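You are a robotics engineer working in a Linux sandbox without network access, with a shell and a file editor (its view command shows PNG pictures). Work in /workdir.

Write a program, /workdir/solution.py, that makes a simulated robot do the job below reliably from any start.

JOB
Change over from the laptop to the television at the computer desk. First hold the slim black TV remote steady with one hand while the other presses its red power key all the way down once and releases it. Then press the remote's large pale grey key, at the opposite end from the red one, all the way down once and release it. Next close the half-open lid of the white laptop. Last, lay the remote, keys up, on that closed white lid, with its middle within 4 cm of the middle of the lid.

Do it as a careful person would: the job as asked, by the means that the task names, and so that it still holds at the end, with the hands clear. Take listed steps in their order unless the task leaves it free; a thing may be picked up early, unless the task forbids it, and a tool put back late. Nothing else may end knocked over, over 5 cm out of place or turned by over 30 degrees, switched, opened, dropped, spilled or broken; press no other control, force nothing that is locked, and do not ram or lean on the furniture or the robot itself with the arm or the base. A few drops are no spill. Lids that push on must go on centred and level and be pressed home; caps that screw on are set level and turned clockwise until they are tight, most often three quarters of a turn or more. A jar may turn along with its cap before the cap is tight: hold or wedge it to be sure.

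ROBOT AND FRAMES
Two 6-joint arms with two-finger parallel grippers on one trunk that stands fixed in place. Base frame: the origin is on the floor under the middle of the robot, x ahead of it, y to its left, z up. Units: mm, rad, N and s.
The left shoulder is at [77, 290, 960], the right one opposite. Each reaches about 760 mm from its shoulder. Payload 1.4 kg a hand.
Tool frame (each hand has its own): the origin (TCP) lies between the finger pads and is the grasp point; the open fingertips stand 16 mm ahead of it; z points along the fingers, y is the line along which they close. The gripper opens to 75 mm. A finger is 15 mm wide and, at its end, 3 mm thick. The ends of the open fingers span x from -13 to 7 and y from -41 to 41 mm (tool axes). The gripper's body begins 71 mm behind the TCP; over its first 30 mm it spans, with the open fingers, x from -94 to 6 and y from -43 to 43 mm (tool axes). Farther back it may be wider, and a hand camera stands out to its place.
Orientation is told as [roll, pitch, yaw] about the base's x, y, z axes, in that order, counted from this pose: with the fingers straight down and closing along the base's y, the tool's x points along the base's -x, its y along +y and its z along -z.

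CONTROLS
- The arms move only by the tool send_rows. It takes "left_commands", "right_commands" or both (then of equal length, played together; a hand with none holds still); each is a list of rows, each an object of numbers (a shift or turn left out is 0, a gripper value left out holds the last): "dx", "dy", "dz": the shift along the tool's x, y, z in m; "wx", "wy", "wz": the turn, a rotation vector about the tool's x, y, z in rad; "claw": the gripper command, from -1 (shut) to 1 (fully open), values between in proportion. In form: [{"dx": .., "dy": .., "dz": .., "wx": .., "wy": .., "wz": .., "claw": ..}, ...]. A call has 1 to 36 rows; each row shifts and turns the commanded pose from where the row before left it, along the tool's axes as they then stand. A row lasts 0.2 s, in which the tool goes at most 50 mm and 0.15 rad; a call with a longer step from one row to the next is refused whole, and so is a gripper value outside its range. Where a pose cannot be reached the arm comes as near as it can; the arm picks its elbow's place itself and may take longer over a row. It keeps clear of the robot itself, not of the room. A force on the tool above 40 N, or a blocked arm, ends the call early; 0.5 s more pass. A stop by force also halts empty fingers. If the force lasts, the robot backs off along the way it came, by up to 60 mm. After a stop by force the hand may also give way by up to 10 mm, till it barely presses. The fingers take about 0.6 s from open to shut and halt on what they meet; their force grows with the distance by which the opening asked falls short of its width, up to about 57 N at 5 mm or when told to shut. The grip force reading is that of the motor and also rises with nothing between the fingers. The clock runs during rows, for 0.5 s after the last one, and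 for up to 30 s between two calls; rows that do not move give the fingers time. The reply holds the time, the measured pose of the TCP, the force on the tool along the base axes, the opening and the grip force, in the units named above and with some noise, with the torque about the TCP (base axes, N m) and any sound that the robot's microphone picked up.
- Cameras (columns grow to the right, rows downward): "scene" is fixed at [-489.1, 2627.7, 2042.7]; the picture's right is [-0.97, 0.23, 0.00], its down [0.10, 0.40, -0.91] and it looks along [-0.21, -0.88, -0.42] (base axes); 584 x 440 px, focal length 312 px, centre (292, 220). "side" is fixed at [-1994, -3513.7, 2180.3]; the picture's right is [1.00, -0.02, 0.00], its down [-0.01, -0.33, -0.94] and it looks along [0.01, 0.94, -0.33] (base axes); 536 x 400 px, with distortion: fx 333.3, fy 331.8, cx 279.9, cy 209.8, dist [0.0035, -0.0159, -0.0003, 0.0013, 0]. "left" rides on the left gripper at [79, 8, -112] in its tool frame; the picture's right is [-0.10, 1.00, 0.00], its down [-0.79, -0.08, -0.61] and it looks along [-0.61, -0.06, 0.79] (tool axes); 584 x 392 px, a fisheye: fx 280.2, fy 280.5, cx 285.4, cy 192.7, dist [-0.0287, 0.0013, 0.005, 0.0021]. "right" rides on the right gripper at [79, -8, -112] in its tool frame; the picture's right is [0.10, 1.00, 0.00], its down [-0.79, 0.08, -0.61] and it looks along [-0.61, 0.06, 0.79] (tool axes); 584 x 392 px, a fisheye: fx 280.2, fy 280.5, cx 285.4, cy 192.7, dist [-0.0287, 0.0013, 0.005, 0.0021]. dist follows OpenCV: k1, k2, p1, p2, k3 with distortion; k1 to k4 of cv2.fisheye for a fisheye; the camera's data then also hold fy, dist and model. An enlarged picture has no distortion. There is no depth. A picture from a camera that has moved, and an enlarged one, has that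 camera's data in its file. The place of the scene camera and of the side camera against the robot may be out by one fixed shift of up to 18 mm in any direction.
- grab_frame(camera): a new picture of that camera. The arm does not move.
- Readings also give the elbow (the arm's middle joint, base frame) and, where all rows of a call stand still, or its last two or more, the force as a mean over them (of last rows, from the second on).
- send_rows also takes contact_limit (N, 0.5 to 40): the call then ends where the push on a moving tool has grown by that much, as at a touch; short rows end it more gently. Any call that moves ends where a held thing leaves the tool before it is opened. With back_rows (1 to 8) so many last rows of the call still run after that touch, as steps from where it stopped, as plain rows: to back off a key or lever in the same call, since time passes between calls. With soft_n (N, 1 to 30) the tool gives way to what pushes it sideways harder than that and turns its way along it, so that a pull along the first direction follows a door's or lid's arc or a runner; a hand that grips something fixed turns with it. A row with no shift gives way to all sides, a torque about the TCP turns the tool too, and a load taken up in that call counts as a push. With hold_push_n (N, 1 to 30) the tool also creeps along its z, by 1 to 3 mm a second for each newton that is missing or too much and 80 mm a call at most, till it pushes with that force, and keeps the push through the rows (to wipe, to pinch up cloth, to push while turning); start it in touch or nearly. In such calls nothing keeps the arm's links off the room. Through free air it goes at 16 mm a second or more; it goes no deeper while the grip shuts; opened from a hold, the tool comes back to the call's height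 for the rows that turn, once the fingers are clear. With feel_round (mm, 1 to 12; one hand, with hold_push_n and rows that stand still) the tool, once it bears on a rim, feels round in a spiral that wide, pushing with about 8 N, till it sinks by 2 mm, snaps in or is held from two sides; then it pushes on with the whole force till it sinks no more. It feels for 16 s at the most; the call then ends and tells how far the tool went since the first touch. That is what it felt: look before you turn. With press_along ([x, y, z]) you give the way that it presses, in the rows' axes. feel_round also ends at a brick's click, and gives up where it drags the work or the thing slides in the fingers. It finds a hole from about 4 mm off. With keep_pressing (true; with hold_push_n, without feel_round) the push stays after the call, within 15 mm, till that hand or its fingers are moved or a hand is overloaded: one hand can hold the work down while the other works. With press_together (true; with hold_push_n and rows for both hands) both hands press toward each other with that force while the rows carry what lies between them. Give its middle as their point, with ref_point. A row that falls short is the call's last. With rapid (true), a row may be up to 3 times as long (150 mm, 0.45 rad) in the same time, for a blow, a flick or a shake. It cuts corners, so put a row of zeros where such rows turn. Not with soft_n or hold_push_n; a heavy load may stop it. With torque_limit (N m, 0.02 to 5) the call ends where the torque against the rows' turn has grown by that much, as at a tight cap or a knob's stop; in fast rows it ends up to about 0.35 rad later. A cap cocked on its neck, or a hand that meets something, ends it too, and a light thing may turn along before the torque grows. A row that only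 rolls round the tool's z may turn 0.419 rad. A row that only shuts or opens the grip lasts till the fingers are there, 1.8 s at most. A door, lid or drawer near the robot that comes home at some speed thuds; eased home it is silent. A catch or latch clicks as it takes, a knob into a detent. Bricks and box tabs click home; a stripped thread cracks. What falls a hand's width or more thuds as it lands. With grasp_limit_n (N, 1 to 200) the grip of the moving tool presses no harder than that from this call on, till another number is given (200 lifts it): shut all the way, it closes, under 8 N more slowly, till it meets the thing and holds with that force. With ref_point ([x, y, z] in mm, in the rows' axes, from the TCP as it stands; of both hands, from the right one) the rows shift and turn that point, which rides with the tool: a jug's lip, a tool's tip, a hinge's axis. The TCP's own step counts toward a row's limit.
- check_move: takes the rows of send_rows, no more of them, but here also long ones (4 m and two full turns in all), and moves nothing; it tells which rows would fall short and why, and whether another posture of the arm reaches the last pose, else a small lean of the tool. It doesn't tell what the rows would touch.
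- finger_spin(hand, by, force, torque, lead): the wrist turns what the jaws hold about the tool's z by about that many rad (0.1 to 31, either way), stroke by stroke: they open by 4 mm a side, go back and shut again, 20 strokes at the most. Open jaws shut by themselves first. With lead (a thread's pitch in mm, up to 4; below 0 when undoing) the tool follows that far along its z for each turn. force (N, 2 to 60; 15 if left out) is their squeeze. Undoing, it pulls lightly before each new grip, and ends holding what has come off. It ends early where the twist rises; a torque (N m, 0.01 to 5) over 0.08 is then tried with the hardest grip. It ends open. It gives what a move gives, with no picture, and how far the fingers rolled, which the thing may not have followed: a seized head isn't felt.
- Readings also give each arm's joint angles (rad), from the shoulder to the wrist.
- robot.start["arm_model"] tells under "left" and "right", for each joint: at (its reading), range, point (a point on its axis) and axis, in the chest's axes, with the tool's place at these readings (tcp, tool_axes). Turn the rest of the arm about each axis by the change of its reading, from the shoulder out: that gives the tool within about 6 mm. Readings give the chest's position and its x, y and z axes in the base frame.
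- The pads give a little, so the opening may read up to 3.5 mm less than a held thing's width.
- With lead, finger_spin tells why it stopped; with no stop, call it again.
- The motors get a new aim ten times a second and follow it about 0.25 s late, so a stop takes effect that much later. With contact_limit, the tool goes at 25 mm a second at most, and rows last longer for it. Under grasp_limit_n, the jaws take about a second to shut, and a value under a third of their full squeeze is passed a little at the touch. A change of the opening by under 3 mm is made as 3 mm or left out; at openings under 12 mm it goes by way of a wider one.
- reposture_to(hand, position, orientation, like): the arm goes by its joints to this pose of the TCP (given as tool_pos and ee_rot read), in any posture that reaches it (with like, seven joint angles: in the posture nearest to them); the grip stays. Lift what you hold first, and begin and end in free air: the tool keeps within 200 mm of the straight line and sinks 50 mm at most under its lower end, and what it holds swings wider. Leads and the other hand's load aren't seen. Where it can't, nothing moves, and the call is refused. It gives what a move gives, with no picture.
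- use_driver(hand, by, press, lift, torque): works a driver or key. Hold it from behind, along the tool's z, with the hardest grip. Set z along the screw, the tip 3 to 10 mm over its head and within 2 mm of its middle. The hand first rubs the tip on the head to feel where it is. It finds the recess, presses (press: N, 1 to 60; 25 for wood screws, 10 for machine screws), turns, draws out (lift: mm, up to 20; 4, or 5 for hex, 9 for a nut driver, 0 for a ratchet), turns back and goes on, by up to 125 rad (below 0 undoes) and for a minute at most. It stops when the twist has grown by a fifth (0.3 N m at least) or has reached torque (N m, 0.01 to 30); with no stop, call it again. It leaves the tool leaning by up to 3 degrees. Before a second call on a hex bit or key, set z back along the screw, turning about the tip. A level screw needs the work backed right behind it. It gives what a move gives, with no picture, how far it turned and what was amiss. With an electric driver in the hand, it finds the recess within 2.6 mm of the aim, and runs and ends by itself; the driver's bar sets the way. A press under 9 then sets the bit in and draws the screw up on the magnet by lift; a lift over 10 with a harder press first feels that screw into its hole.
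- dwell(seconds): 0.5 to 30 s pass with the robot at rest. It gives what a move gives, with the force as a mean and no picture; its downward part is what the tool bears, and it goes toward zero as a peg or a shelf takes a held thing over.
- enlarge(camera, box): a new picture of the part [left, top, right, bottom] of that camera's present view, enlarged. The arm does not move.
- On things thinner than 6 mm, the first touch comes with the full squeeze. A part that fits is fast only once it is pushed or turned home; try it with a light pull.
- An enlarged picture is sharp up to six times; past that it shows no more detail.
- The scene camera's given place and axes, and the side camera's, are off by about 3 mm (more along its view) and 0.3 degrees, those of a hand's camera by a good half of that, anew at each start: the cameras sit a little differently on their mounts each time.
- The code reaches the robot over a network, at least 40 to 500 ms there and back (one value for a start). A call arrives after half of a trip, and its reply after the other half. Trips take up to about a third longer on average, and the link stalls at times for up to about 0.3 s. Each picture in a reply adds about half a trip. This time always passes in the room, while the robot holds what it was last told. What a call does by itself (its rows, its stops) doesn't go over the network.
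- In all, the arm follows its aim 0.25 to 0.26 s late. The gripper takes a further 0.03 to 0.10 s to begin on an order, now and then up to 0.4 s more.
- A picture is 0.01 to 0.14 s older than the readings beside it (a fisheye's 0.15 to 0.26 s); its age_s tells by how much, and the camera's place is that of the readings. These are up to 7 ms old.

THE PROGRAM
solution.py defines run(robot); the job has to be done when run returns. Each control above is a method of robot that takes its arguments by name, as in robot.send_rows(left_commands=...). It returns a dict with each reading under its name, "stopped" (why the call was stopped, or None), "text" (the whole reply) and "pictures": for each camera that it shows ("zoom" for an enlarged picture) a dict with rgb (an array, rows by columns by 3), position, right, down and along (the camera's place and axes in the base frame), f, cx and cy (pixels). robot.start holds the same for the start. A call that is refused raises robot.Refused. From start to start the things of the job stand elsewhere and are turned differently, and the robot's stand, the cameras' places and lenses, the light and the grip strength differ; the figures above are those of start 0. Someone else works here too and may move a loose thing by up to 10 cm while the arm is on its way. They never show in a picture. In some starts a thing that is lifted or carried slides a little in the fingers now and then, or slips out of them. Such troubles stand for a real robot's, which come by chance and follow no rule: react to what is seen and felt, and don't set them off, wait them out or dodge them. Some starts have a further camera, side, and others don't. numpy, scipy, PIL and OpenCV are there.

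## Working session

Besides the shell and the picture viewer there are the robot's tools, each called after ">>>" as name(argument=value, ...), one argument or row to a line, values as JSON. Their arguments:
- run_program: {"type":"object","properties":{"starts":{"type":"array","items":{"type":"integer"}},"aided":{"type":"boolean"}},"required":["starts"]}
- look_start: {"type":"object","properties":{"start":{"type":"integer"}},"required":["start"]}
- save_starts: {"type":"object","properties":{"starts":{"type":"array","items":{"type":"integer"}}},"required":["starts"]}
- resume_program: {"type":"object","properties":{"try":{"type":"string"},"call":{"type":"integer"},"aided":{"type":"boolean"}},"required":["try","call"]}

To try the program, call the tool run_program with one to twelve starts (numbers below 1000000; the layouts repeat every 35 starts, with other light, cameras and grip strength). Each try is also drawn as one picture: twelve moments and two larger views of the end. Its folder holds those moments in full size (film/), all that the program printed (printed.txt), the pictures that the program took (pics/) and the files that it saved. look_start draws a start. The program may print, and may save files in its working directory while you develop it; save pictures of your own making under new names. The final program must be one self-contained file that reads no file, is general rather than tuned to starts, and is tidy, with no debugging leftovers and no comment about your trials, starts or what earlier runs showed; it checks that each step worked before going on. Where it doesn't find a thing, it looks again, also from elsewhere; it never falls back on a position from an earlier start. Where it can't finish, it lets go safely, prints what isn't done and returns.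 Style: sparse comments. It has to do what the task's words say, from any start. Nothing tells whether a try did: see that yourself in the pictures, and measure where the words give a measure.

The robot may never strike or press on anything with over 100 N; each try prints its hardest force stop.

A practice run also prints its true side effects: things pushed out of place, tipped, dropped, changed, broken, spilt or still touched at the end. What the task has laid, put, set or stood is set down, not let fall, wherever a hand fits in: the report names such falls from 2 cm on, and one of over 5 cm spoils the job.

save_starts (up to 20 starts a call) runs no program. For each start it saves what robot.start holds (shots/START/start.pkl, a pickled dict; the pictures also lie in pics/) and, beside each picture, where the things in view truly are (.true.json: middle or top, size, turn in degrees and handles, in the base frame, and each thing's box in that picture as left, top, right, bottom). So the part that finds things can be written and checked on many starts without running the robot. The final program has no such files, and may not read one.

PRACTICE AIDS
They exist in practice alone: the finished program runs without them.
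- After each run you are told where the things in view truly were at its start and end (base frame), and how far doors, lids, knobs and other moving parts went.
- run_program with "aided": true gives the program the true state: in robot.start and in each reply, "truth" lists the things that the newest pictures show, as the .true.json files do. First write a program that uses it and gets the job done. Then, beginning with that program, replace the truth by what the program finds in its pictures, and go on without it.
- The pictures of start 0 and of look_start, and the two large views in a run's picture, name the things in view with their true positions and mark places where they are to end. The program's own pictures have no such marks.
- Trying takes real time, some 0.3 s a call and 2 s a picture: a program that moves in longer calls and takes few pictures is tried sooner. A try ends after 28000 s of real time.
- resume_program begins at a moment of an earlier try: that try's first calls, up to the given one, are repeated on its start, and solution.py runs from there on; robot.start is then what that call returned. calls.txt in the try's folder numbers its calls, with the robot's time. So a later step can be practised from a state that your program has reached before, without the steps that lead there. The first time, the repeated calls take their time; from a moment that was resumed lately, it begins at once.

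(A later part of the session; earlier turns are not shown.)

```bash
cd /workdir && cat dev/base.py dev/cam.py dev/laptop.py dev/log.py
```

```text
import copy
import math
import numpy as np
import cv2
from scipy.optimize import least_squares
from scipy.spatial.distance import cdist
from scipy.spatial.transform import Rotation

DOWN = np.diag([-1.0, 1.0, -1.0])


def rot(v):
    return Rotation.from_rotvec(v).as_matrix()


def rotvec(R):
    return Rotation.from_matrix(R).as_rotvec()


def unit(v):
    v = np.asarray(v, float)
    return v / np.linalg.norm(v)


def rpy_matrix(rpy):
    return Rotation.from_euler('xyz', rpy).as_matrix() @ DOWN


def turned(angle, axis=2):
    """Rotation matrices (...,3,3) about a base axis."""
    angle = np.asarray(angle, float)
    return rot(angle.reshape(-1, 1) * np.eye(3)[axis]).reshape(angle.shape + (3, 3))


def heading(axes):
    return np.arctan2(axes[..., 1, 0], axes[..., 0, 0])


def wrap(angle):
    return (angle + np.pi) % (2 * np.pi) - np.pi


def grid(*values):
    """The columns of all combinations of the values."""
    return [column.ravel() for column in np.meshgrid(*values, indexing='ij')]


def tool_axes(az, tilt, roll=0.0):
    """Fingers leaning by tilt toward azimuth az, turned by roll about their own axis."""
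    return turned(az) @ turned(-np.asarray(tilt), 1) @ DOWN @ turned(roll)


def rows_between(p0, R0, p1, R1, step, turn=0.14):
    w = rotvec(R0.T @ R1)
    n = max(1, math.ceil(np.linalg.norm(p1 - p0) / step), math.ceil(np.linalg.norm(w) / turn))
    rows = []
    for i in range(n):
        R = R0 @ rot(w * i / n)
        d = R.T @ (p1 - p0) / n / 1000
        rows.append(dict(zip(('dx', 'dy', 'dz', 'wx', 'wy', 'wz'), map(float, (*d, *(w / n))))))
    return rows


SIDE = {'left': 1.0, 'right': -1.0}
UPPER, FORE, FORE_BEND = 264.0, math.hypot(245.0, 60.0), math.atan2(60.0, 245.0)
LINK5, HAND, CRANK = 74.0, 166.3, 44.0
LOW = np.array([-2.583, -1.536, 0.42, -1.536, -1.536, -2.059])
HIGH = np.array([2.583, 2.059, 3.054, 1.536, 1.536, 2.059])


def arm_ik(hand, p, R):
    """Joint angles, spare reach and the points shoulder, elbow, wrist, hand root for tool poses (...,3), (...,3,3)."""
    x, z = R[..., 0], R[..., 2]
    root = p - HAND * z - CRANK * x
    base = np.array([60.0, 300.0 * SIDE[hand], 960.0])
    az = np.arctan2(root[..., 1] - base[1], root[..., 0] - base[0])
    zero = np.zeros_like(az)
    out = np.stack([np.cos(az), np.sin(az), zero], -1)
    n = np.stack([-np.sin(az), np.cos(az), zero], -1)
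    up = np.array([0.0, 0.0, 1.0])
    swing = np.arcsin(np.clip((z * n).sum(-1), -1, 1))
    dip = np.arctan2(-z[..., 2], (z * out).sum(-1))
    d = np.cos(dip)[..., None] * out - np.sin(dip)[..., None] * up
    wrist = root - LINK5 * d
    shoulder = base + 20.0 * out
    r, h = ((wrist - shoulder) * out).sum(-1), wrist[..., 2] - base[2]
    far = np.hypot(r, h)
    bend = np.arccos(np.clip((far ** 2 - UPPER ** 2 - FORE ** 2) / (2 * UPPER * FORE), -1, 1))
    rise = np.arctan2(h, r) + np.arctan2(FORE * np.sin(bend), UPPER + FORE * np.cos(bend))
    elbow = shoulder + UPPER * (np.cos(rise)[..., None] * out + np.sin(rise)[..., None] * up)
    q2, q3 = np.pi / 2 - rise, bend + FORE_BEND
    x0 = np.cross(n, d)
    roll = np.arctan2((np.cross(x0, x) * z).sum(-1), (x0 * x).sum(-1))
    q = np.stack([az, q2, q3, dip - (q2 + q3 - np.pi / 2), swing, roll], -1)
    return q, UPPER + FORE - far, np.stack([shoulder, elbow, wrist, root], -2)


def hand_balls(hand, gap):
    """Balls (x, y, z, radius) in the tool frame that cover the hand; the first two are the fingertips."""
    g = gap / 2
    finger = [(0, 1, 9, 7), (-6, 4, -10, 12), (-12, 9, -36, 16), (-38, 9, -38, 16), (-64, 11, -47, 14),
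              (-88, 11, -51, 13), (-12, 12, -64, 15), (-50, 12, -64, 15), (-86, 12, -66, 15)]
    balls = [(x, s * (g + y), z, r) for x, y, z, r in finger for s in (1, -1)]
    balls += [(x, y, -73, 21) for x in (-18, -50, -82) for y in (-22, 22)]
    balls += [(-88, 0, -96, 16), (-44, 0, -105, 31), (-44, 0, -135, 31), (-44, 0, -166, 32)]
    balls += [(79, 8 * SIDE[hand], -122, 19), (50, 5 * SIDE[hand], -128, 9), (25, 0, -128, 9), (0, 0, -128, 9)]
    return np.array(balls, float)


def arm_balls(hand, p, R, gap):
    """Ball centres (...,n,3), their radii and the joints' margin (rad, below 0 where out of reach)."""
    q, spare, pts = arm_ik(hand, p, R)
    shoulder, elbow, wrist, root = (pts[..., i, :] for i in range(4))
    own = hand_balls(hand, gap)
    centres = p[..., None, :] + np.einsum('...ij,nj->...ni', R, own[:, :3])
    side = np.stack([-np.sin(q[..., 0]), np.cos(q[..., 0]), 0 * spare], -1)
    motor = root + 62.0 * np.cross((root - wrist) / LINK5, side)
    links = [motor, (wrist + root) / 2] + [wrist + t * (elbow - wrist) for t in np.linspace(0, 1, 7)]
    links += [elbow + t * (shoulder - elbow) for t in (0.25, 0.5, 0.75)]
    radii = np.r_[own[:, 3], 43.0, 33.0, [37.0] * (len(links) - 2)]
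    margin = np.minimum(np.minimum(q - LOW, HIGH - q).min(-1), (spare - 4) / 150.0)
    return np.concatenate([centres, np.stack(links, -2)], -2), radii, margin


def arm_fk(hand, q):
    az, q2, q3, q4, swing, roll = (q[..., i, None] for i in range(6))
    zero = np.zeros_like(az)
    out = np.concatenate([np.cos(az), np.sin(az), zero], -1)
    n = np.concatenate([-np.sin(az), np.cos(az), zero], -1)
    up = np.array([0.0, 0.0, 1.0])
    fore, dip = q2 + q3 - FORE_BEND, q2 + q3 + q4 - np.pi / 2
    d = np.cos(dip) * out - np.sin(dip) * up
    root = (np.array([60.0, 300.0 * SIDE[hand], 960.0]) + LINK5 * d
            + (20.0 + UPPER * np.sin(q2) + FORE * np.sin(fore)) * out + (UPPER * np.cos(q2) + FORE * np.cos(fore)) * up)
    z = np.cos(swing) * d + np.sin(swing) * n
    x0 = np.cross(n, d)
    x = np.cos(roll) * x0 + np.sin(roll) * np.cross(z, x0)
    return root + HAND * z + CRANK * x, np.stack([x, np.cross(z, x), z], -1)


def upright_box(centre, half, yaw=0.0):
    return np.array(centre, float), turned(yaw), np.array(half, float)


def box_distance(points, box):
    """Distance to a box; a slanting one takes in all that lies under it."""
    centre, axes, half = box
    local = (points - centre) @ axes
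    if axes[2, 2] < 0.9:
        top = centre[2] + abs(axes[2, 0]) * half[0]
        local = local + np.maximum(np.minimum(-local[..., 2:] / axes[2, 2], top - points[..., 2:]), 0) * axes[2]
    q = np.abs(local) - half
    return np.linalg.norm(np.maximum(q, 0), axis=-1) + np.minimum(q.max(-1), 0)


DESK, MAT_TOP = 740.0, 742.0
RNG = np.random.default_rng(0)
LEVER = np.array([400.0, 400.0, 350.0, 240.0, 190.0, 170.0])
PLAY = np.radians([0.2, 0.7, 0.4, 0.25, 0.3, 0.3])
STIFFNESS = np.array([80.0, 80.0, 80.0, 8.0, 8.0, 8.0])
OFFSET_SPREAD = np.radians([1.2, 0.8, 1.0, 1.8, 2.5, 2.5])
TIP = np.array([0.0, 0.0, 16.0])
UP = np.array([0.0, 0.0, 1.0])
# What the robot keeps its arms out of, and how many of the balls next to the shoulder are exempt.
BODY = [(upright_box((0, 0, 430), (163, 900, 430)), 3), (upright_box((0, 0, 480), (105, 340, 480)), 3),
        (upright_box((60, 0, 900), (65, 365, 115)), 10), (upright_box((0, 0, 1300), (70, 70, 400)), 1)]
REST = {hand: (np.array([300.0, 330.0 * side, 1095.0]), tool_axes(0.1 * side, 0.48)) for hand, side in SIDE.items()}
LOOKOUT = {hand: (np.array([300.0, 190.0 * side, 1085.0]), tool_axes(-0.15 * side, 0.42)) for hand, side in SIDE.items()}


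class View:
    """A picture with its camera; points are in the base frame."""

    def __init__(self, pic):
        self.rgb = np.asarray(pic['rgb'])
        self.place = np.array(pic['position'], float)
        u, _, vt = np.linalg.svd(np.array([pic['right'], pic['down'], pic['along']], float).T)
        self.axes = u @ vt
        self.f = np.array([pic['f'], pic.get('fy', pic['f'])], float)
        self.centre = np.array([pic['cx'], pic['cy']], float) - 0.5
        self.dist = np.asarray(pic['dist'], float) if pic.get('model') == 'fisheye' else None

    def moved(self, shift, turn):
        view = copy.copy(self)
        view.place, view.axes = shift + turn @ self.place, turn @ self.axes
        return view

    def bend(self, t):
        return t * (1 + sum(k * t ** (2 * i + 2) for i, k in enumerate(self.dist)))

    def project(self, points):
        c = (points - self.place) @ self.axes
        if self.dist is None:
            return self.centre + self.f * c[..., :2] / np.maximum(c[..., 2:], 1e-3)
        r = np.hypot(c[..., 0], c[..., 1])[..., None] + 1e-9
        return self.centre + self.f * c[..., :2] / r * self.bend(np.minimum(np.arctan2(r, c[..., 2:]), 1.5))

    def rays(self, pixels):
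        xy = (np.asarray(pixels, float) - self.centre) / self.f
        r = np.linalg.norm(xy, axis=-1, keepdims=True) + 1e-9
        if self.dist is None:
            t = np.arctan(r)
        else:
            t = r.copy()
            for _ in range(5):
                t += r - self.bend(t)
        return np.concatenate([xy / r * np.sin(t), np.cos(t)], -1) @ self.axes.T

    def on_plane(self, pixels, z):
        d = self.rays(pixels)
        return self.place + d * (z - self.place[2]) / np.minimum(d[..., 2:], -1e-3)


def sample(image, uv):
    """Bilinear values of an image at pixel places (...,2); 0 outside."""
    flat = np.clip(uv, -50, 5000).astype(np.float32).reshape(-1, 2)
    n = len(flat)
    flat = np.concatenate([flat, np.zeros((-n % 1024, 2), np.float32)]).reshape(-1, 1024, 2)
    out = cv2.remap(image, flat, None, cv2.INTER_LINEAR)
    return out.reshape(-1, *image.shape[2:])[:n].reshape(uv.shape[:-1] + image.shape[2:])


def past_fingers(uv):
    """Whether a hand's camera sees the room, not its shut fingers, at pixel places (...,2)."""
    u, v = np.abs(uv[..., 0] - 285), uv[..., 1]
    return (v > 4) & (np.hypot(u, v - 192) < 275) & (v < np.minimum(145 + 1.5 * u, 270))


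BASE_TOP, LID_TOP, HINGE, LID_LENGTH = 750.0, 757.0, np.array([-99.5, 0.0, 13.0]), 202.0
LAPTOP_HALF, MAT_HALF = np.array([102.5, 156.0]), np.array([220.0, 137.5])


class Laptop:
    """Its frame: origin on the desk under its middle, x from the hinge to the front."""

    def __init__(self, x, y, yaw, angle):
        self.centre, self.yaw, self.angle, self.axes = np.array([x, y, DESK]), yaw, angle, turned(yaw)

    def shut(self):
        return self.angle == 0

    def covers(self, place):
        return (np.abs((place[:2] - self.centre[:2]) @ self.axes[:2, :2]) < LAPTOP_HALF).all()

    def on_lid(self, radius, along, angle, above=0.0):
        """Places over the lid's outer face."""
        r, u, a, d = np.broadcast_arrays(radius, along, angle, above + 4.0)
        local = np.stack([r * np.cos(a) - d * np.sin(a), u, r * np.sin(a) + d * np.cos(a)], -1)
        return self.centre + (HINGE + local) @ self.axes.T

    def base_box(self):
        return self.centre + 5 * UP, self.axes, np.r_[LAPTOP_HALF, 5.0]

    def lid_box(self, angle=None):
        angle = self.angle if angle is None else angle
        return self.on_lid(LID_LENGTH / 2, 0, angle, -3), self.axes @ turned(-angle, 1), np.r_[LAPTOP_HALF, 3.0]

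import pickle as _pk
class Logger:
    def __init__(s, robot):
        s.r = robot; s.Refused = robot.Refused; s.start = robot.start; s.log = []; s.T = {}
        s.add('start', {}, robot.start)
    def add(s, name, kw, r):
        d = {k: v for k, v in r.items() if k != 'pictures'}
        d['pics'] = {c: {k: v for k, v in p.items() if k != 'rgb'} for c, p in (r.get('pictures') or {}).items()}
        for t in r.get('truth') or []: s.T[t['name']] = t
        s.log.append((name, kw, d))
    def truths(s): return list(s.T.values())
    def note(s, tag, **kw):
        s.log.append(('note', tag, kw))
    def __getattr__(s, name):
        f = getattr(s.r, name)
        def g(**kw):
            r = f(**kw); s.add(name, kw, r); return r
        return g
    def save(s):
        _pk.dump(s.log, open('log.pkl', 'wb'))
_run = run
def run(robot):
    lg = Logger(robot)
    try:
        _run(lg)
    finally:
        lg.save()
```

```bash
cd /workdir && cat dev/rig.py dev/e11.py dev/show.py dev/audit.py
```

```text
class Unfinished(Exception):
    pass


def joints(hand, p, R):
    return arm_ik(hand, p, R)[0]


def other(hand):
    return 'left' if hand == 'right' else 'right'


def find_route(start, goal, room_at, scale, detours):
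    """Four way points from start to goal with room all along; less of it will do near the two ends."""
    ends = room_at(np.array([start, goal]))
    t = np.linspace(0, 1, 13)[1:, None]

    def spare(routes):
        states = (routes[:, :-1, None] + t * np.diff(routes, axis=1)[:, :, None]).reshape(len(routes), -1, len(start))
        away = [np.linalg.norm((states - state) * scale, axis=-1) for state in (start, goal)]
        need = [np.minimum(end + far, max(end, 0) + 0.1 * far) - 4 for end, far in zip(ends, away)]
        return (room_at(states) - np.minimum(np.minimum(*need), 35.0)).min(-1)

    best = np.linspace(start, goal, 4)
    room = spare(best[None])[0]
    for trial in range(14):
        if room >= 0:
            break
        via = detours(start + np.sort(RNG.uniform(0, 1, (40, 2, 1)), axis=1) * (goal - start), trial)
        routes = np.concatenate([np.tile(start, (40, 1, 1)), via, np.tile(goal, (40, 1, 1))], 1)
        rooms = spare(routes)
        i = np.argmax(np.minimum(rooms, 0) * 50 - np.linalg.norm(np.diff(routes, axis=1) * scale, axis=-1).sum(1))
        if rooms[i] > room:
            best, room = routes[i], rooms[i]
    steps = [2 + int(np.linalg.norm((b - a) * scale) / 22) for a, b in zip(best[:-1], best[1:])]
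    path = np.concatenate([np.linspace(a, b, n)[1:] for a, b, n in zip(best[:-1], best[1:], steps)])
    return path if room > -20 and room_at(path).min() > min(ends[0], 12) - 7 else None


class Rig:
    """Both arms, moved in true coordinates: the read joints plus offsets learnt from looks at the remote."""

    def __init__(self, robot):
        self.robot, self.reading, self.clicks = robot, robot.start, 0
        self.state = np.zeros(15)
        self.cover = np.diag(np.r_[np.tile(OFFSET_SPREAD, 2), 1e3, 1e3, 3.0] ** 2)
        self.slack = {hand: np.zeros(6) for hand in SIDE}
        self.sag = {hand: np.zeros(6) for hand in SIDE}
        self.boxes = {'desk': upright_box((0, 0, 0), (2e3, 2e3, MAT_TOP))}
        self.lens = {}
        for hand in SIDE:
            p, R = arm_fk(hand, self.read_joints(hand))
            self.lens[hand] = View(robot.start['pictures'][hand]).moved(-R.T @ p, R.T)

    def offsets(self, hand):
        return self.state[:6] if hand == 'left' else self.state[6:12]

    def read_joints(self, hand):
        return joints(hand, np.array(self.reading[hand + '_tool_pos']), rpy_matrix(self.reading[hand + '_ee_rot']))

    def pose(self, hand):
        return arm_fk(hand, self.read_joints(hand) + self.offsets(hand))

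    def tip(self, hand):
        p, R = self.pose(hand)
        return p + R @ TIP

    def gap(self, hand):
        return self.reading[hand + '_finger_gap']

    def send(self, hand, rows, **options):
        for i in range(0, len(rows), 36):
            self.reading = self.robot.send_rows(**{hand + '_commands': rows[i:i + 36]}, **options)
            self.clicks += sum(line.count('click') for line in self.reading['text'].split('\n') if line.startswith('heard'))
            if self.reading['stopped'] or 'out of reach' in self.reading['text']:
                self.slack[hand] = np.zeros(6)
                return False
        return True

    def follow(self, hand, path, free=True):
        """Runs through true joint angles. Each joint's aim leads by its play and by a sag learnt from free moves."""
        start = now = self.read_joints(hand)
        aim, lead, moved, rows = now + self.slack[hand], self.slack[hand], False, []
        for q in np.atleast_2d(path) - self.offsets(hand):
            moving = np.abs(q - now) > 0.15 * PLAY
            play = PLAY * np.sign(q - now) * np.minimum(0.45 + np.abs(q - start) / 0.014, 1)
            lead, now, moved = np.where(moving, self.sag[hand] + play, lead), np.where(moving, q, now), moved | moving
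            rows += rows_between(*arm_fk(hand, aim), *arm_fk(hand, now + lead), 45.0)
            aim = now + lead
        if not self.send(hand, rows + [{}]):
            return False
        self.slack[hand] = aim - self.read_joints(hand)
        if free:
            self.sag[hand] += 0.6 * np.clip(now - self.read_joints(hand), -0.02, 0.02) * moved
        self.robot.note('follow', hand=hand, q0=start, q1=self.read_joints(hand), aim=aim, lead=lead, want=now, free=free)
        return True

    def nudge(self, hand, *steps, pace=5.0):
        """Moves the aim alone, without a stop; a step is a shift and a growth (N) of the fingertips' downward push."""
        q = self.read_joints(hand)
        (p, R), (P, A) = arm_fk(hand, q), arm_fk(hand, q + 1e-5 * np.eye(6))
        give = -(P + A @ TIP - p - R @ TIP)[:, 2] / 1e-2 / STIFFNESS
        aim, rows = q + self.slack[hand], []
        for shift, push in steps:
            p, R = arm_fk(hand, aim)
            aim = joints(hand, p + shift, R) + push * give
            rows += rows_between(p, R, *arm_fk(hand, aim), pace, min(pace / 250, 0.14))
        if self.send(hand, rows + [{}]):
            self.slack[hand] = aim - self.read_joints(hand)

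    def glide(self, hand, p, R, step=15.0, free=True):
        """Straight toward a pose, by step mm a row."""
        p0, R0 = self.pose(hand)
        w = rotvec(R0.T @ R)
        n = max(1, math.ceil(np.linalg.norm(p - p0) / step), math.ceil(np.linalg.norm(w) / 0.08))
        t = np.arange(1, n + 1)[:, None] / n
        return self.follow(hand, joints(hand, p0 + t * (p - p0), R0 @ rot(t * w)), free)

    def move(self, hand, p, R, within=3.0, step=15.0):
        """Straight to a pose, with corrections; gives the distance that is left."""
        for _ in range(4):
            done = self.glide(hand, p, R, step)
            miss = np.linalg.norm(self.pose(hand)[0] - p)
            if miss < within or miss > 15 or not done:
                break
        return miss

    def rise(self, hand, by):
        p, R = self.pose(hand)
        heights = [h for h in np.linspace(by, 0, 5) if arm_balls(hand, p + h * UP, R, 0)[2] > 0.02]
        self.glide(hand, p + max(heights, default=by / 2) * UP, R, free=False)

    def clearance(self, hand, p, R, gap, touch=(), skip=(), partner=True):
        """Free room (mm) round the arm at tool poses; the fingertips may meet the things named in touch."""
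        centres, radii, margin = arm_balls(hand, p, R, gap)
        as_read = arm_balls(hand, *arm_fk(hand, joints(hand, p, R) - self.offsets(hand)), gap)
        margin = np.minimum(margin, as_read[2])
        for box, spared in BODY:
            apart = box_distance(as_read[0][..., :-spared, :], box) - radii[:-spared]
            margin = np.minimum(margin, (apart.min(-1) - 4) / 200)
        room = np.where(margin > 0, 10 + 250 * margin, np.maximum(1000 * margin, -100))
        for name in self.boxes.keys() - set(skip):
            apart = box_distance(centres, self.boxes[name]) - radii
            if name in touch:
                apart[..., :4], apart[..., 4:18] = np.inf, apart[..., 4:18] * 2.5
            room = np.minimum(room, apart.min(-1))
        if partner:
            theirs, their_radii, _ = arm_balls(other(hand), *self.pose(other(hand)), self.gap(other(hand)))
            apart = cdist(centres.reshape(-1, 3), theirs) - their_radii
            room = np.minimum(room, (apart.min(-1).reshape(centres.shape[:-1]) - radii).min(-1))
        return room

    def travel(self, hand, p, R):
        """To a pose through free air, round the known things; False if it did not get there."""
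        high = joints(hand, *REST[hand])

        def detours(via, trial):
            via = via + RNG.uniform(0, 1, (len(via), 2, 1)) * (high - via) + RNG.normal(0, 0.03 * trial, via.shape)
            return np.clip(via, LOW + 0.1, HIGH - 0.1)

        for _ in range(3):
            path = find_route(self.read_joints(hand) + self.offsets(hand), joints(hand, p, R),
                              lambda q: self.clearance(hand, *arm_fk(hand, q), self.gap(hand)), LEVER, detours)
            if path is None:
                return False
            if self.follow(hand, path):
                return np.linalg.norm(self.pose(hand)[0] - p) < 35
            if self.reading['stopped']:
                self.rise(hand, 30)
        return False

    def fingers(self, hand, gap, **options):
        self.send(hand, [{'claw': float(np.clip(gap / 37.5 - 1, -1, 1))}, {}, {}], **options)
        return self.gap(hand)

    def placed(self, hand, pic):
        """The view of a picture just taken, with its camera where it truly is."""
        (p0, R0), (p1, R1) = arm_fk(hand, self.read_joints(hand)), self.pose(hand)
        view = View(pic).moved(p1 - R1 @ R0.T @ p0, R1 @ R0.T)
        self.robot.note('view', hand=hand, place=view.place, axes=view.axes, state=self.state.copy(), gap=self.gap(hand))
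        return view

    def look(self, hand):
        return self.placed(hand, self.robot.grab_frame(camera=hand)['pictures'][hand])

    def zoom(self, hand, points):
        """An enlarged view of the given places."""
        view = self.lens[hand].moved(*self.pose(hand))
        height, width = view.rgb.shape[:2]
        uv = np.clip(view.project(np.asarray(points)), 0, (width, height))
        half = int(np.clip(np.ptp(uv, axis=0).max() / 2, 45, 130))
        u, v = np.clip((uv.min(0) + uv.max(0)) / 2, half, (width - half, height - half)).astype(int).tolist()
        return self.placed(hand, self.robot.enlarge(camera=hand, box=[u - half, v - half, u + half, v + half])['pictures']['zoom'])

    def expect_remote(self, origin, axes):
        self.state[12:] = origin[0], origin[1], heading(axes)
        self.cover[12:, :] = self.cover[:, 12:] = 0
        self.cover[12:, 12:] = np.diag([300.0 ** 2, 300.0 ** 2, 1.0])

    def learn(self, hand, view, origin, axes, top):
        """Kalman step on the joint offsets and on the place of the remote, which lies level at a known height."""
        q = self.read_joints(hand) + self.offsets(hand)
        p, R = arm_fk(hand, q)
        P, A = arm_fk(hand, q + 1e-5 * np.eye(6))
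        spin = rotvec(A @ R.T) / 1e-5
        H = np.zeros((6, 15))
        H[:, slice(0, 6) if hand == 'left' else slice(6, 12)] = -np.r_[((P - p) / 1e-5 + np.cross(spin, origin - p)).T, spin.T]
        H[0, 12] = H[1, 13] = H[5, 14] = 1
        sight = view.place - origin
        slant = 0.006 + 0.002 / max(np.hypot(*unit(sight)[:2]), 0.15)
        shift = 1.2 + np.linalg.norm(sight) / 250
        noise = np.diag(np.array([shift, shift, shift, slant, slant, 0.006]) ** 2)
        for _ in range(2):
            miss = np.r_[origin - np.r_[self.state[12:14], top], rotvec(axes @ turned(-self.state[14]))]
            S = H @ self.cover @ H.T + noise
            if miss @ np.linalg.solve(S, miss) < 30 and abs(miss[5]) < 0.3:
                self.state += self.cover @ H.T @ np.linalg.solve(S, miss)
                self.cover -= self.cover @ H.T @ np.linalg.solve(S, H @ self.cover)
                break
            self.expect_remote(origin, axes)
        p1, R1 = self.pose(hand)
        return p1 + R1 @ R.T @ (origin - p), R1 @ R.T @ axes


def _press(self, hand, key):
    rig, (origin, axes) = self.rig, self.remote
    if rig.gap(hand) > 4: rig.fingers(hand, 0)
    p, R, room, cost = self.press_poses(hand, key, partner=True)
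    room = np.minimum(room, rig.clearance(hand, p + 45 * UP, R, 0.0))
    i = np.argmax(np.minimum(room, 38) - cost)
    R0 = R[i]; R = turned(-heading(axes)) @ R[i]
    pose = key - R @ (TIP + np.clip(-30 * R[2], -1, 1) * (4, 2, 0)), R
    if not self.close_in(hand, pose, (45, 23, 13), 0.0): return False
    name = 'tv remote power key' if key is RED_KEY else 'tv remote source key'
    TV = self.mat[0] + turned(heading(self.mat[1]) + 0.052) @ (300, 2200, 573); cam = None
    for c in ('scene', 'side'):
        if c in rig.robot.start['pictures']:
            v = View(rig.robot.start['pictures'][c]); uv = v.project(TV)
            if (v.place - TV) @ self.mat[1][:, 1] < -1500 and (TV - v.place) @ v.axes[:, 2] > 0 and 25 < uv[0] < v.rgb.shape[1] - 25 and 25 < uv[1] < v.rgb.shape[0] - 25: cam = c, uv.astype(int).tolist()
    def tv():
        if not cam: return None
        u, v = cam[1]
        im = np.asarray(rig.robot.enlarge(camera=cam[0], box=[u - 24, v - 24, u + 24, v + 24])['pictures']['zoom']['rgb'])
        return cv2.resize(im, (16, 16), interpolation=cv2.INTER_AREA).astype(float)[3:13, 3:13]
    depth = lambda: rig.robot.T.get(name, {}).get('now')
    first = tv(); state = 0; out = {}
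    for rep in range(5):
        self.see_remote(hand)
        for prof in 'ABC':
            target = self.remote[0] + turned(heading(self.remote[1])) @ pose[0]
            rig.move(hand, target + (12 + RNG.uniform(0, 2)) * UP, R0, step=9.0)
            before = rig.clicks
            for _ in range(30):
                off = rig.pose(hand)[0] - target
                if rig.clicks > before or off[2] < -11: break
                rig.nudge(hand, (np.r_[-0.5 * off[:2] * (off[2] > 4), -2.0], 0))
            c0 = rig.clicks; d0 = depth()
            rig.nudge(hand, (0, {'A': 4, 'B': 2.5, 'C': 3}[prof]), pace={'A': 5, 'B': 5, 'C': 10}[prof])
            c1 = rig.clicks; d1 = depth(); at = (rig.pose(hand)[0] - target) @ self.remote[1]
            if prof == 'A': rig.nudge(hand, (4 * UP, -4), (25 * UP, 0), pace=15.0)
            if prof == 'B': rig.nudge(hand, (25 * UP, -4), pace=30.0)
            if prof == 'C': rig.nudge(hand, (30 * UP, 0), (0, -3), pace=15.0)
            n = rig.clicks - before; state ^= n > 0; tag = ''
            if n > 1 and cam:
                now = int(np.abs(tv() - first).mean() > 6); tag = 'TOGGLED' if now != state else 'ok'; state = now
            out.setdefault(prof, []).append('%d%d%d%s' % (c0 - before, c1 - c0, rig.clicks - c1, tag) + (':%s' % d1 if d1 != 2 else '') + ('(%.0f %.0f %.0f)' % tuple(at) if n != 1 or rep == 0 else ''))
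    for k, v in out.items(): print(name[10:15], 'tilt%d' % np.degrees(np.arccos(-R0[2, 2])), k, *v)
    rig.rise(hand, 30)
    return True
Job.press = _press
def _none(self): pass
Job.close_lid = Job.lay_remote = _none
import sys,pickle,glob,numpy as np
np.set_printoptions(precision=1,suppress=True,linewidth=220)
d='/workdir/runs/'+sys.argv[1];L=pickle.load(open(d+'/log.pkl','rb'))
want=sys.argv[2].split(',') if len(sys.argv)>2 else None
n=0;T={}
def f(v):
    if isinstance(v,(float,np.floating)): return '%.1f'%v
    if isinstance(v,(tuple,list)): return '('+' '.join(map(f,v))+')'
    return str(v)
for name,kw,r in L:
    if name=='note':
        if not want or kw in want: print(n,kw,' '.join(k+'='+f(v) for k,v in r.items()))
        continue
    n+=name!='start'
    x=[l for l in r.get('text','').split('\n') if l.startswith('heard')]
    if (r.get('stopped') or (x and 'click' not in x[0]) or (x and x[0].count('click')>1)): print(n,name,'t=%.0f'%r.get('time',0),r.get('stopped'),x)
"""Least room of the commanded paths to the true lid, mouse, bottle and other arm. usage: audit.py RUN [limit]"""
import sys
exec(open('/workdir/dev/all.py').read());exec(open('/workdir/dev/laptop.py').read())
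def audit(run,limit=12):
    s=int(run.split('start')[1]);L=pickle.load(open(f'/workdir/runs/{run}/log.pkl','rb'));T=truth(s);c,a=desk(s)
    l=T['white laptop'];f=np.array(l['centre'])-T['white laptop lid']['pivot'];lap=Laptop(*l['centre'][:2],math.atan2(f[1],f[0]),0.78)
    B={'mouse':upright_box(np.r_[to_base(s,[9,-62]),760],(30,50,18),a),'bottle':upright_box(np.r_[to_base(s,[117,46]),874],(36,36,132),a),'lid':lap.lid_box()}
    state=[r['state'] for n,k,r in L if k=='view'][-1];off={'left':state[:6],'right':state[6:12]}
    last=L[0][2];rd=lambda r,h:(np.array(r[h+'_tool_pos']),rpy_matrix(r[h+'_ee_rot']));aim={h:rd(last,h) for h in SIDE};n=0;out=[];low={}
    for name,kw,r in L[1:]:
        if name=='note':
            if kw=='lid': B.pop('lid',None)
            continue
        n+=1
        if name!='send_rows': continue
        h='left' if 'left_commands' in kw else 'right';o='left' if h=='right' else 'right';p,R=aim[h];Q=[]
        for w in kw[h+'_commands']:
            p=p+R@np.array([w.get(k,0) for k in('dx','dy','dz')])*1000;R=R@rot(np.array([w.get(k,0) for k in('wx','wy','wz')]));Q.append(joints(h,p,R))
        aim[h]=(p,R)
        if r['stopped']: aim[h]=rd(r,h);Q=[]
        Q=np.array(Q+[joints(h,*rd(r,h))])+off[h]
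        C,rad,_=arm_balls(h,*arm_fk(h,Q),r[h+'_finger_gap']);C2,r2,_=arm_balls(o,*arm_fk(o,joints(o,*rd(r,o))+off[o]),r[o+'_finger_gap'])
        D={k:(box_distance(C,b)-rad) for k,b in B.items()};D['arm']=(cdist(C.reshape(-1,3),C2)-r2).min(-1).reshape(C.shape[:2])-rad
        for k,d in D.items():
            low[k]=min(low.get(k,999),round(d.min()))
            if d.min()<limit: out.append('%d%s:%s%d(row%d/%d,b%d)'%(n,h[0],k,d.min(),d.min(1).argmin(),len(d),d.min(0).argmin()))
    return low,out
if __name__=='__main__':
    for run in sys.argv[1:]:
        low,out=audit(run);print(run,low,*out[:14])
```

```bash
cd /workdir && cat dev/remote.py dev/outline.py
```

```text
# The remote's frame: origin in the middle of its top face, x from the red key to the grey one, z up.
RED_KEY, GREY_KEY = np.array([-56.0, 0.0, 3.2]), np.array([55.0, 0.0, 3.2])
SMALL_KEYS = np.array([(12.0 * i - 1.2, 11.0 * j, 0.0) for i in range(-3, 4) for j in (-1, 0, 1)])
GRAIN = 0.5
KEY_PATCH = np.meshgrid(*[np.arange(-10, 11, dtype=np.float32) * GRAIN] * 2)


def redness(rgb):
    r, g, b = np.moveaxis(rgb.astype(np.float32), -1, 0)
    return (r - g - 1.2 * np.abs(g - b)) / (r + 15.0)


def key_spots(view, z):
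    """Pairs (key, place on the plane z) for patches like the red or the grey key, the likeliest first."""
    grey = view.rgb.mean(-1).astype(np.float32)
    wide = 2 * int(np.clip(12 * view.f[0] / abs(view.place[2] - z), 4, 60)) + 1
    around = cv2.morphologyEx(cv2.GaussianBlur(grey, (0, 0), 1), cv2.MORPH_OPEN, np.ones((wide, wide), np.uint8))
    pale = (grey > 1.6 * around + 25) & (view.rgb.min(-1) > 0.6 * view.rgb.max(-1))
    ring = np.array([(math.cos(a), math.sin(a), 0) for a in np.arange(0, 6.28, 0.4)]) * 13.0
    spots = []
    for key, mask, bias in ((RED_KEY, redness(view.rgb) > 0.27, 0.0), (GREY_KEY, pale, 0.25)):
        n, labels, stats, centres = cv2.connectedComponentsWithStats(mask.astype(np.uint8))
        for i in np.flatnonzero(stats[:, 4] > 3)[1:]:
            p, px, py = view.on_plane(centres[i] + np.array([[0, 0], [1, 0], [0, 1]]), z)
            area = stats[i, 4] * np.linalg.norm(np.cross(px - p, py - p))
            if 25 < area < 650 and view.rays(centres[i])[2] < -0.2 and stats[i, 4] > 0.3 * stats[i, 2] * stats[i, 3]:
                dim = np.percentile(sample(grey, view.project(p + ring)), 60) / view.rgb[labels == i][:, 0].mean()
                spots.append((dim + bias + 0.2 * abs(math.log(area / 130)), key, p))
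    return [(key, p) for cost, key, p in sorted(spots, key=lambda s: s[0]) if cost < 0.95 or key is RED_KEY]


def plane_picture(view, image, origin, axes, half):
    x, y = np.meshgrid(*(np.arange(-h, h + 1e-6, GRAIN) for h in half))
    return sample(image, view.project(origin + np.stack([x, y], -1) @ axes[:, :2].T))


def disc_likeness(flat):
    r = np.hypot(*KEY_PATCH)
    dot = np.clip(3.7 - r, 0, 1) - 0.3 * np.exp(-(r - 3.9) ** 2)
    flat = cv2.GaussianBlur(flat, (0, 0), 0.8) + 1e-3 * (np.indices(flat.shape).sum(0) % 2).astype(np.float32)
    return cv2.matchTemplate(cv2.copyMakeBorder(flat, *[10] * 4, cv2.BORDER_REPLICATE), dot, cv2.TM_CCOEFF_NORMED)


def ring_likeness(flat):
    """In glare and in shade the small keys show by their outlines alone."""
    x, y = KEY_PATCH
    r = np.hypot(x, y) + 1e-3
    ring = np.exp(-(r - 3.4) ** 2)
    flat = cv2.GaussianBlur(flat, (0, 0), 0.8)
    gx, gy = cv2.Sobel(flat, -1, 1, 0), cv2.Sobel(flat, -1, 0, 1)
    size = np.hypot(gx, gy) + 1e-6
    radial = (cv2.filter2D((gx ** 2 - gy ** 2) / size, -1, ring * (x ** 2 - y ** 2) / r ** 2)
              + cv2.filter2D(2 * gx * gy / size, -1, ring * 2 * x * y / r ** 2))
    return radial / cv2.filter2D(size + 0.02, -1, (r < 5) * (0.75 * ring + 0.15))


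def solve_pose(view, model, pixels, origin, axes, z):
    def pose(v):
        return origin + v[:3], rot(v[3:] / 100) @ axes

    def misfit(v):
        p, R = pose(v)
        scale = np.linalg.norm(p - view.place) / view.f[0]
        err = (view.project(p + model @ R.T) - pixels).ravel() * scale / 0.15
        return np.r_[err, R[:2, 2] / 0.08, (p[2] - z) / 30.0]

    fit = least_squares(misfit, np.zeros(6), loss='soft_l1', max_nfev=40)
    return (*pose(fit.x), np.linalg.norm(fit.fun[:-3].reshape(-1, 2), axis=1) * 0.15)


def fit_remote(view, anchor, spot, z, likeness):
    """Worth, origin and axes of a fit to the small keys, searched for around a large key; None if they are not there."""
    light = np.log(view.rgb.mean(-1) + 4.0).astype(np.float32)
    like = np.clip(likeness(plane_picture(view, light, spot, np.eye(3), (125, 125))), 0, 0.75)
    like = cv2.dilate(like, np.ones((3, 3), np.uint8))
    az, stretch, shear, dx, dy = np.float32(grid(np.radians(np.arange(0, 360, 1.5)), np.arange(0.8, 1.26, 0.025),
                                                 (-0.12, 0, 0.12), (-2.0, 0, 2.0), (-2.0, 0, 2.0)))[..., None]
    rel = (SMALL_KEYS - anchor).astype(np.float32)
    a, b = stretch * rel[:, 0] + shear * rel[:, 1] + dx, np.sqrt(stretch) * rel[:, 1] + dy
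    xy = np.stack([a * np.cos(az) - b * np.sin(az), a * np.sin(az) + b * np.cos(az)], -1)
    best = sample(like, (xy + 125) / GRAIN).sum(-1).argmax()
    axes = turned(az[best, 0])
    pixels = view.project(spot + np.c_[xy[best], np.zeros(len(rel))])
    origin, axes, _ = solve_pose(view, SMALL_KEYS, pixels, spot - axes @ anchor, axes, z)
    for reach in (8, 5, 4):
        top = origin + axes[:, 2] * SMALL_KEYS[0, 2]
        like = likeness(plane_picture(view, light, top, axes, (50, 25)))
        model, found = [], []
        for key in SMALL_KEYS:
            i, j = np.round((key[:2] + (50, 25)) / GRAIN).astype(int) - reach
            patch = like[j:j + 2 * reach + 1, i:i + 2 * reach + 1]
            v, u = np.unravel_index(patch.argmax(), patch.shape)
            if patch[v, u] > 0.45 and 0 < min(u, v) and max(u, v) < 2 * reach:
                lines = patch[v, u - 1:u + 2], patch[v - 1:v + 2, u]
                peak = np.array([i + u, j + v]) + [0.5 * (w[0] - w[2]) / (w[0] - 2 * w[1] + w[2] - 1e-9) for w in lines]
                model.append(key)
                found.append(top + axes[:, :2] @ (peak * GRAIN - (50, 25)))
        if len(model) < 9:
            return None
        origin, axes, miss = solve_pose(view, np.array(model), view.project(np.array(found)), origin, axes, z)
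    to_key = origin + axes @ anchor - view.place
    off_spot = np.linalg.norm(np.cross(to_key, unit(spot - view.place)))
    beside = np.abs(np.array(model)[miss < 0.6, 0] - anchor[0]) < 25
    if len(beside) < 9 or (anchor is GREY_KEY and beside.sum() < 2) or off_spot > 4.5 or axes[2, 2] < 0.93 or abs(origin[2] - z) > 60:
        return None
    return len(beside) - 8 * np.sqrt((miss ** 2).mean()), origin, axes


def remote_pose(view, z):
    """Origin and axes of the remote in a close view, or None."""
    for key, spot in key_spots(view, z + 2)[:4]:
        fits = [fit for likeness in (disc_likeness, ring_likeness) if (fit := fit_remote(view, key, spot, z, likeness))]
        if fits:
            return max(fits, key=lambda fit: fit[0])[1:]
    return None


def rim(half, step):
    """Points round a rectangle, and their outward normals."""
    points, normals = [], []
    for axis, side in zip(*grid((0, 1), (-1, 1))):
        count = round(2 * half[1 - axis] / step)
        along = (np.arange(count) + 0.5) / count * 2 - 1
        points.append(np.roll(np.c_[0 * along + side, along], axis, 1) * half)
        normals.append(np.roll(np.c_[0 * along + side, 0 * along], axis, 1))
    return np.concatenate(points), np.concatenate(normals)


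def level(xy, z):
    return np.concatenate([xy, np.broadcast_to(z, xy.shape[:-1])[..., None]], -1)


class Sight:
    """A hand camera's view past the shut fingers, as log brightness and paleness."""

    def __init__(self, view):
        self.view, free = view, past_fingers(np.dstack(np.indices(view.rgb.shape[:2])[::-1]))
        colour = np.log(cv2.GaussianBlur(view.rgb.astype(np.float32), (0, 0), 0.7) + 4)
        red, green, blue = np.moveaxis(colour, -1, 0)
        self.image = np.dstack([green - np.percentile(green[free], 90), green - red, blue - green, free]).astype(np.float32)

    def across(self, poses, inner, outer):
        """Brightness inside an outline at poses (x, y, yaw), the steps in brightness and colour over it, and where it is seen."""
        a, b = (sample(self.image, self.view.project(points @ np.swapaxes(turned(poses[:, 2]), 1, 2) + level(poses[:, None, :2], DESK)))
                for points in (inner, outer))
        return (a[..., 0], *np.moveaxis(a - b, -1, 0)[:3], np.minimum(a[..., 3], b[..., 3]) > 0.99)


def laptop_edges(sight, poses, band):
    """Evidence for each piece of the outline of laptops (x, y, yaw, lid angle), and its weight."""
    points, normals = rim(LAPTOP_HALF, 52)
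    tilt = turned(-poses[:, 3], 1)
    inner, outer = (np.concatenate([np.tile(level(xy, 6.0), (len(poses), 1, 1)),
                                    HINGE + level(xy + (LID_LENGTH / 2, 0), 1.0) @ np.swapaxes(tilt, 1, 2)], 1)
                    for xy in (points - band * normals, points + band * normals))
    light, brighter, greener, bluer, seen = sight.across(poses, inner, outer)
    eye = (sight.view.place - level(poses[:, None, :2], DESK)) @ turned(poses[:, 2])
    for a, b in ((eye - 6 * UP, outer - 6 * UP), ((eye - HINGE) @ tilt - (LID_LENGTH / 2, 0, 0), (outer - HINGE) @ tilt - (LID_LENGTH / 2, 0, 0))):
        reach = a[..., 2:] / (a[..., 2:] - b[..., 2:] + 1e-6)
        seen &= (np.abs(a + reach * (b - a))[..., :2] > LAPTOP_HALF).any(-1) | (reach[..., 0] < 0)
    edge = np.clip(np.maximum(np.minimum(greener / 0.08, 0.5 + bluer / 0.2), brighter / 0.4), 0, 1) * np.clip(light / 0.3 + 3.5, 0, 1)
    return edge, seen * np.minimum(0.5 + poses[:, 3:], 1)


def mat_edges(sight, poses, band):
    points, normals = rim(MAT_HALF, 45)
    _, brighter, greener, bluer, seen = sight.across(poses, level(points - band * normals, 2.0), level(points + band * normals, 2.0))
    return np.clip(np.minimum(-brighter / 0.5, bluer / 0.15), 0, 1), seen


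def mouse_box(sight, mat, remote_box):
    """A box round the largest compact dark thing on the mat other than the remote, or None. Shadows are less dark."""
    centre, axes = mat
    local = level(np.dstack(np.meshgrid(np.arange(-206, 90, 2.0), np.arange(-130, 131, 2.0))), 16.0)
    points = centre + local @ axes.T
    light, _, _, seen = np.moveaxis(sample(sight.image, sight.view.project(points)), -1, 0)
    usable = (seen > 0.99) & (box_distance(points, remote_box) > 14)
    shade = usable * (cv2.blur(light * usable, (71, 71)) / (cv2.blur(np.float32(usable), (71, 71)) + 1e-6) - light)
    dark = cv2.morphologyEx(np.uint8(shade > 0.26), cv2.MORPH_OPEN, np.ones((2, 2)))
    count, labels = cv2.connectedComponents(cv2.morphologyEx(dark, cv2.MORPH_CLOSE, np.ones((11, 11))))
    for blob in sorted((labels == i for i in range(1, count)), key=lambda blob: -(shade[blob] > 0.6).sum()):
        low, high = local[blob].min(0), local[blob].max(0)
        if shade[blob].max() > 0.6 and (np.abs((high - low)[:2] - 90) < 45).all():
            return centre + axes @ (low + high) / 2, axes, (high - low) / 2 + (0, 0, 20)
    return None


def climb(edges, sights, poses, spread, band, low, high):
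    """The pose, among those given and others tried round the best of them, whose outline the pictures bear out best."""
    for step in range(9):
        poses = np.clip(poses, low, high)
        worth = np.concatenate([sum(((edge - 0.3) * weight).sum(1) for edge, weight in (edges(sight, part, band) for sight in sights))
                                for part in np.array_split(poses, 1 + len(poses) // 4000)])
        best = poses[np.argsort(-worth)[:max(150 >> step, 10)]]
        poses = np.r_[best, best[RNG.integers(len(best), size=900)] + RNG.normal(size=(900, len(spread))) * spread * 0.75 ** step]
    return best[0]


def find_outline(edges, sights, low, high, count=30000):
    """Pose of an outline within bounds, and the share of it that is borne out. Each view has its own error, so their fits are averaged."""
    spread = np.array([14.0, 14.0, 0.08, 0.08])[:len(low)]
    wide = np.where(np.arange(len(low)) == 2, 0.3, 0)
    bounds = low - wide, high + wide
    rough = climb(edges, sights, RNG.uniform(low, high, (count, len(low))), spread, 11.0, *bounds)
    fits, weights, shares = [], [], []
    for sight in sights:
        fits.append(climb(edges, [sight], rough[None], spread / 2, 5.0, np.maximum(bounds[0], rough - 2 * spread), np.minimum(bounds[1], rough + 2 * spread)))
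        edge, weight = edges(sight, fits[-1][None], 5.0)
        weights.append((edge * weight).sum() ** 2 + 1e-6)
        shares.append((edge * weight).sum() / (weight.sum() + 2))
    return np.average(fits, 0, weights), np.average(shares, 0, weights)
```

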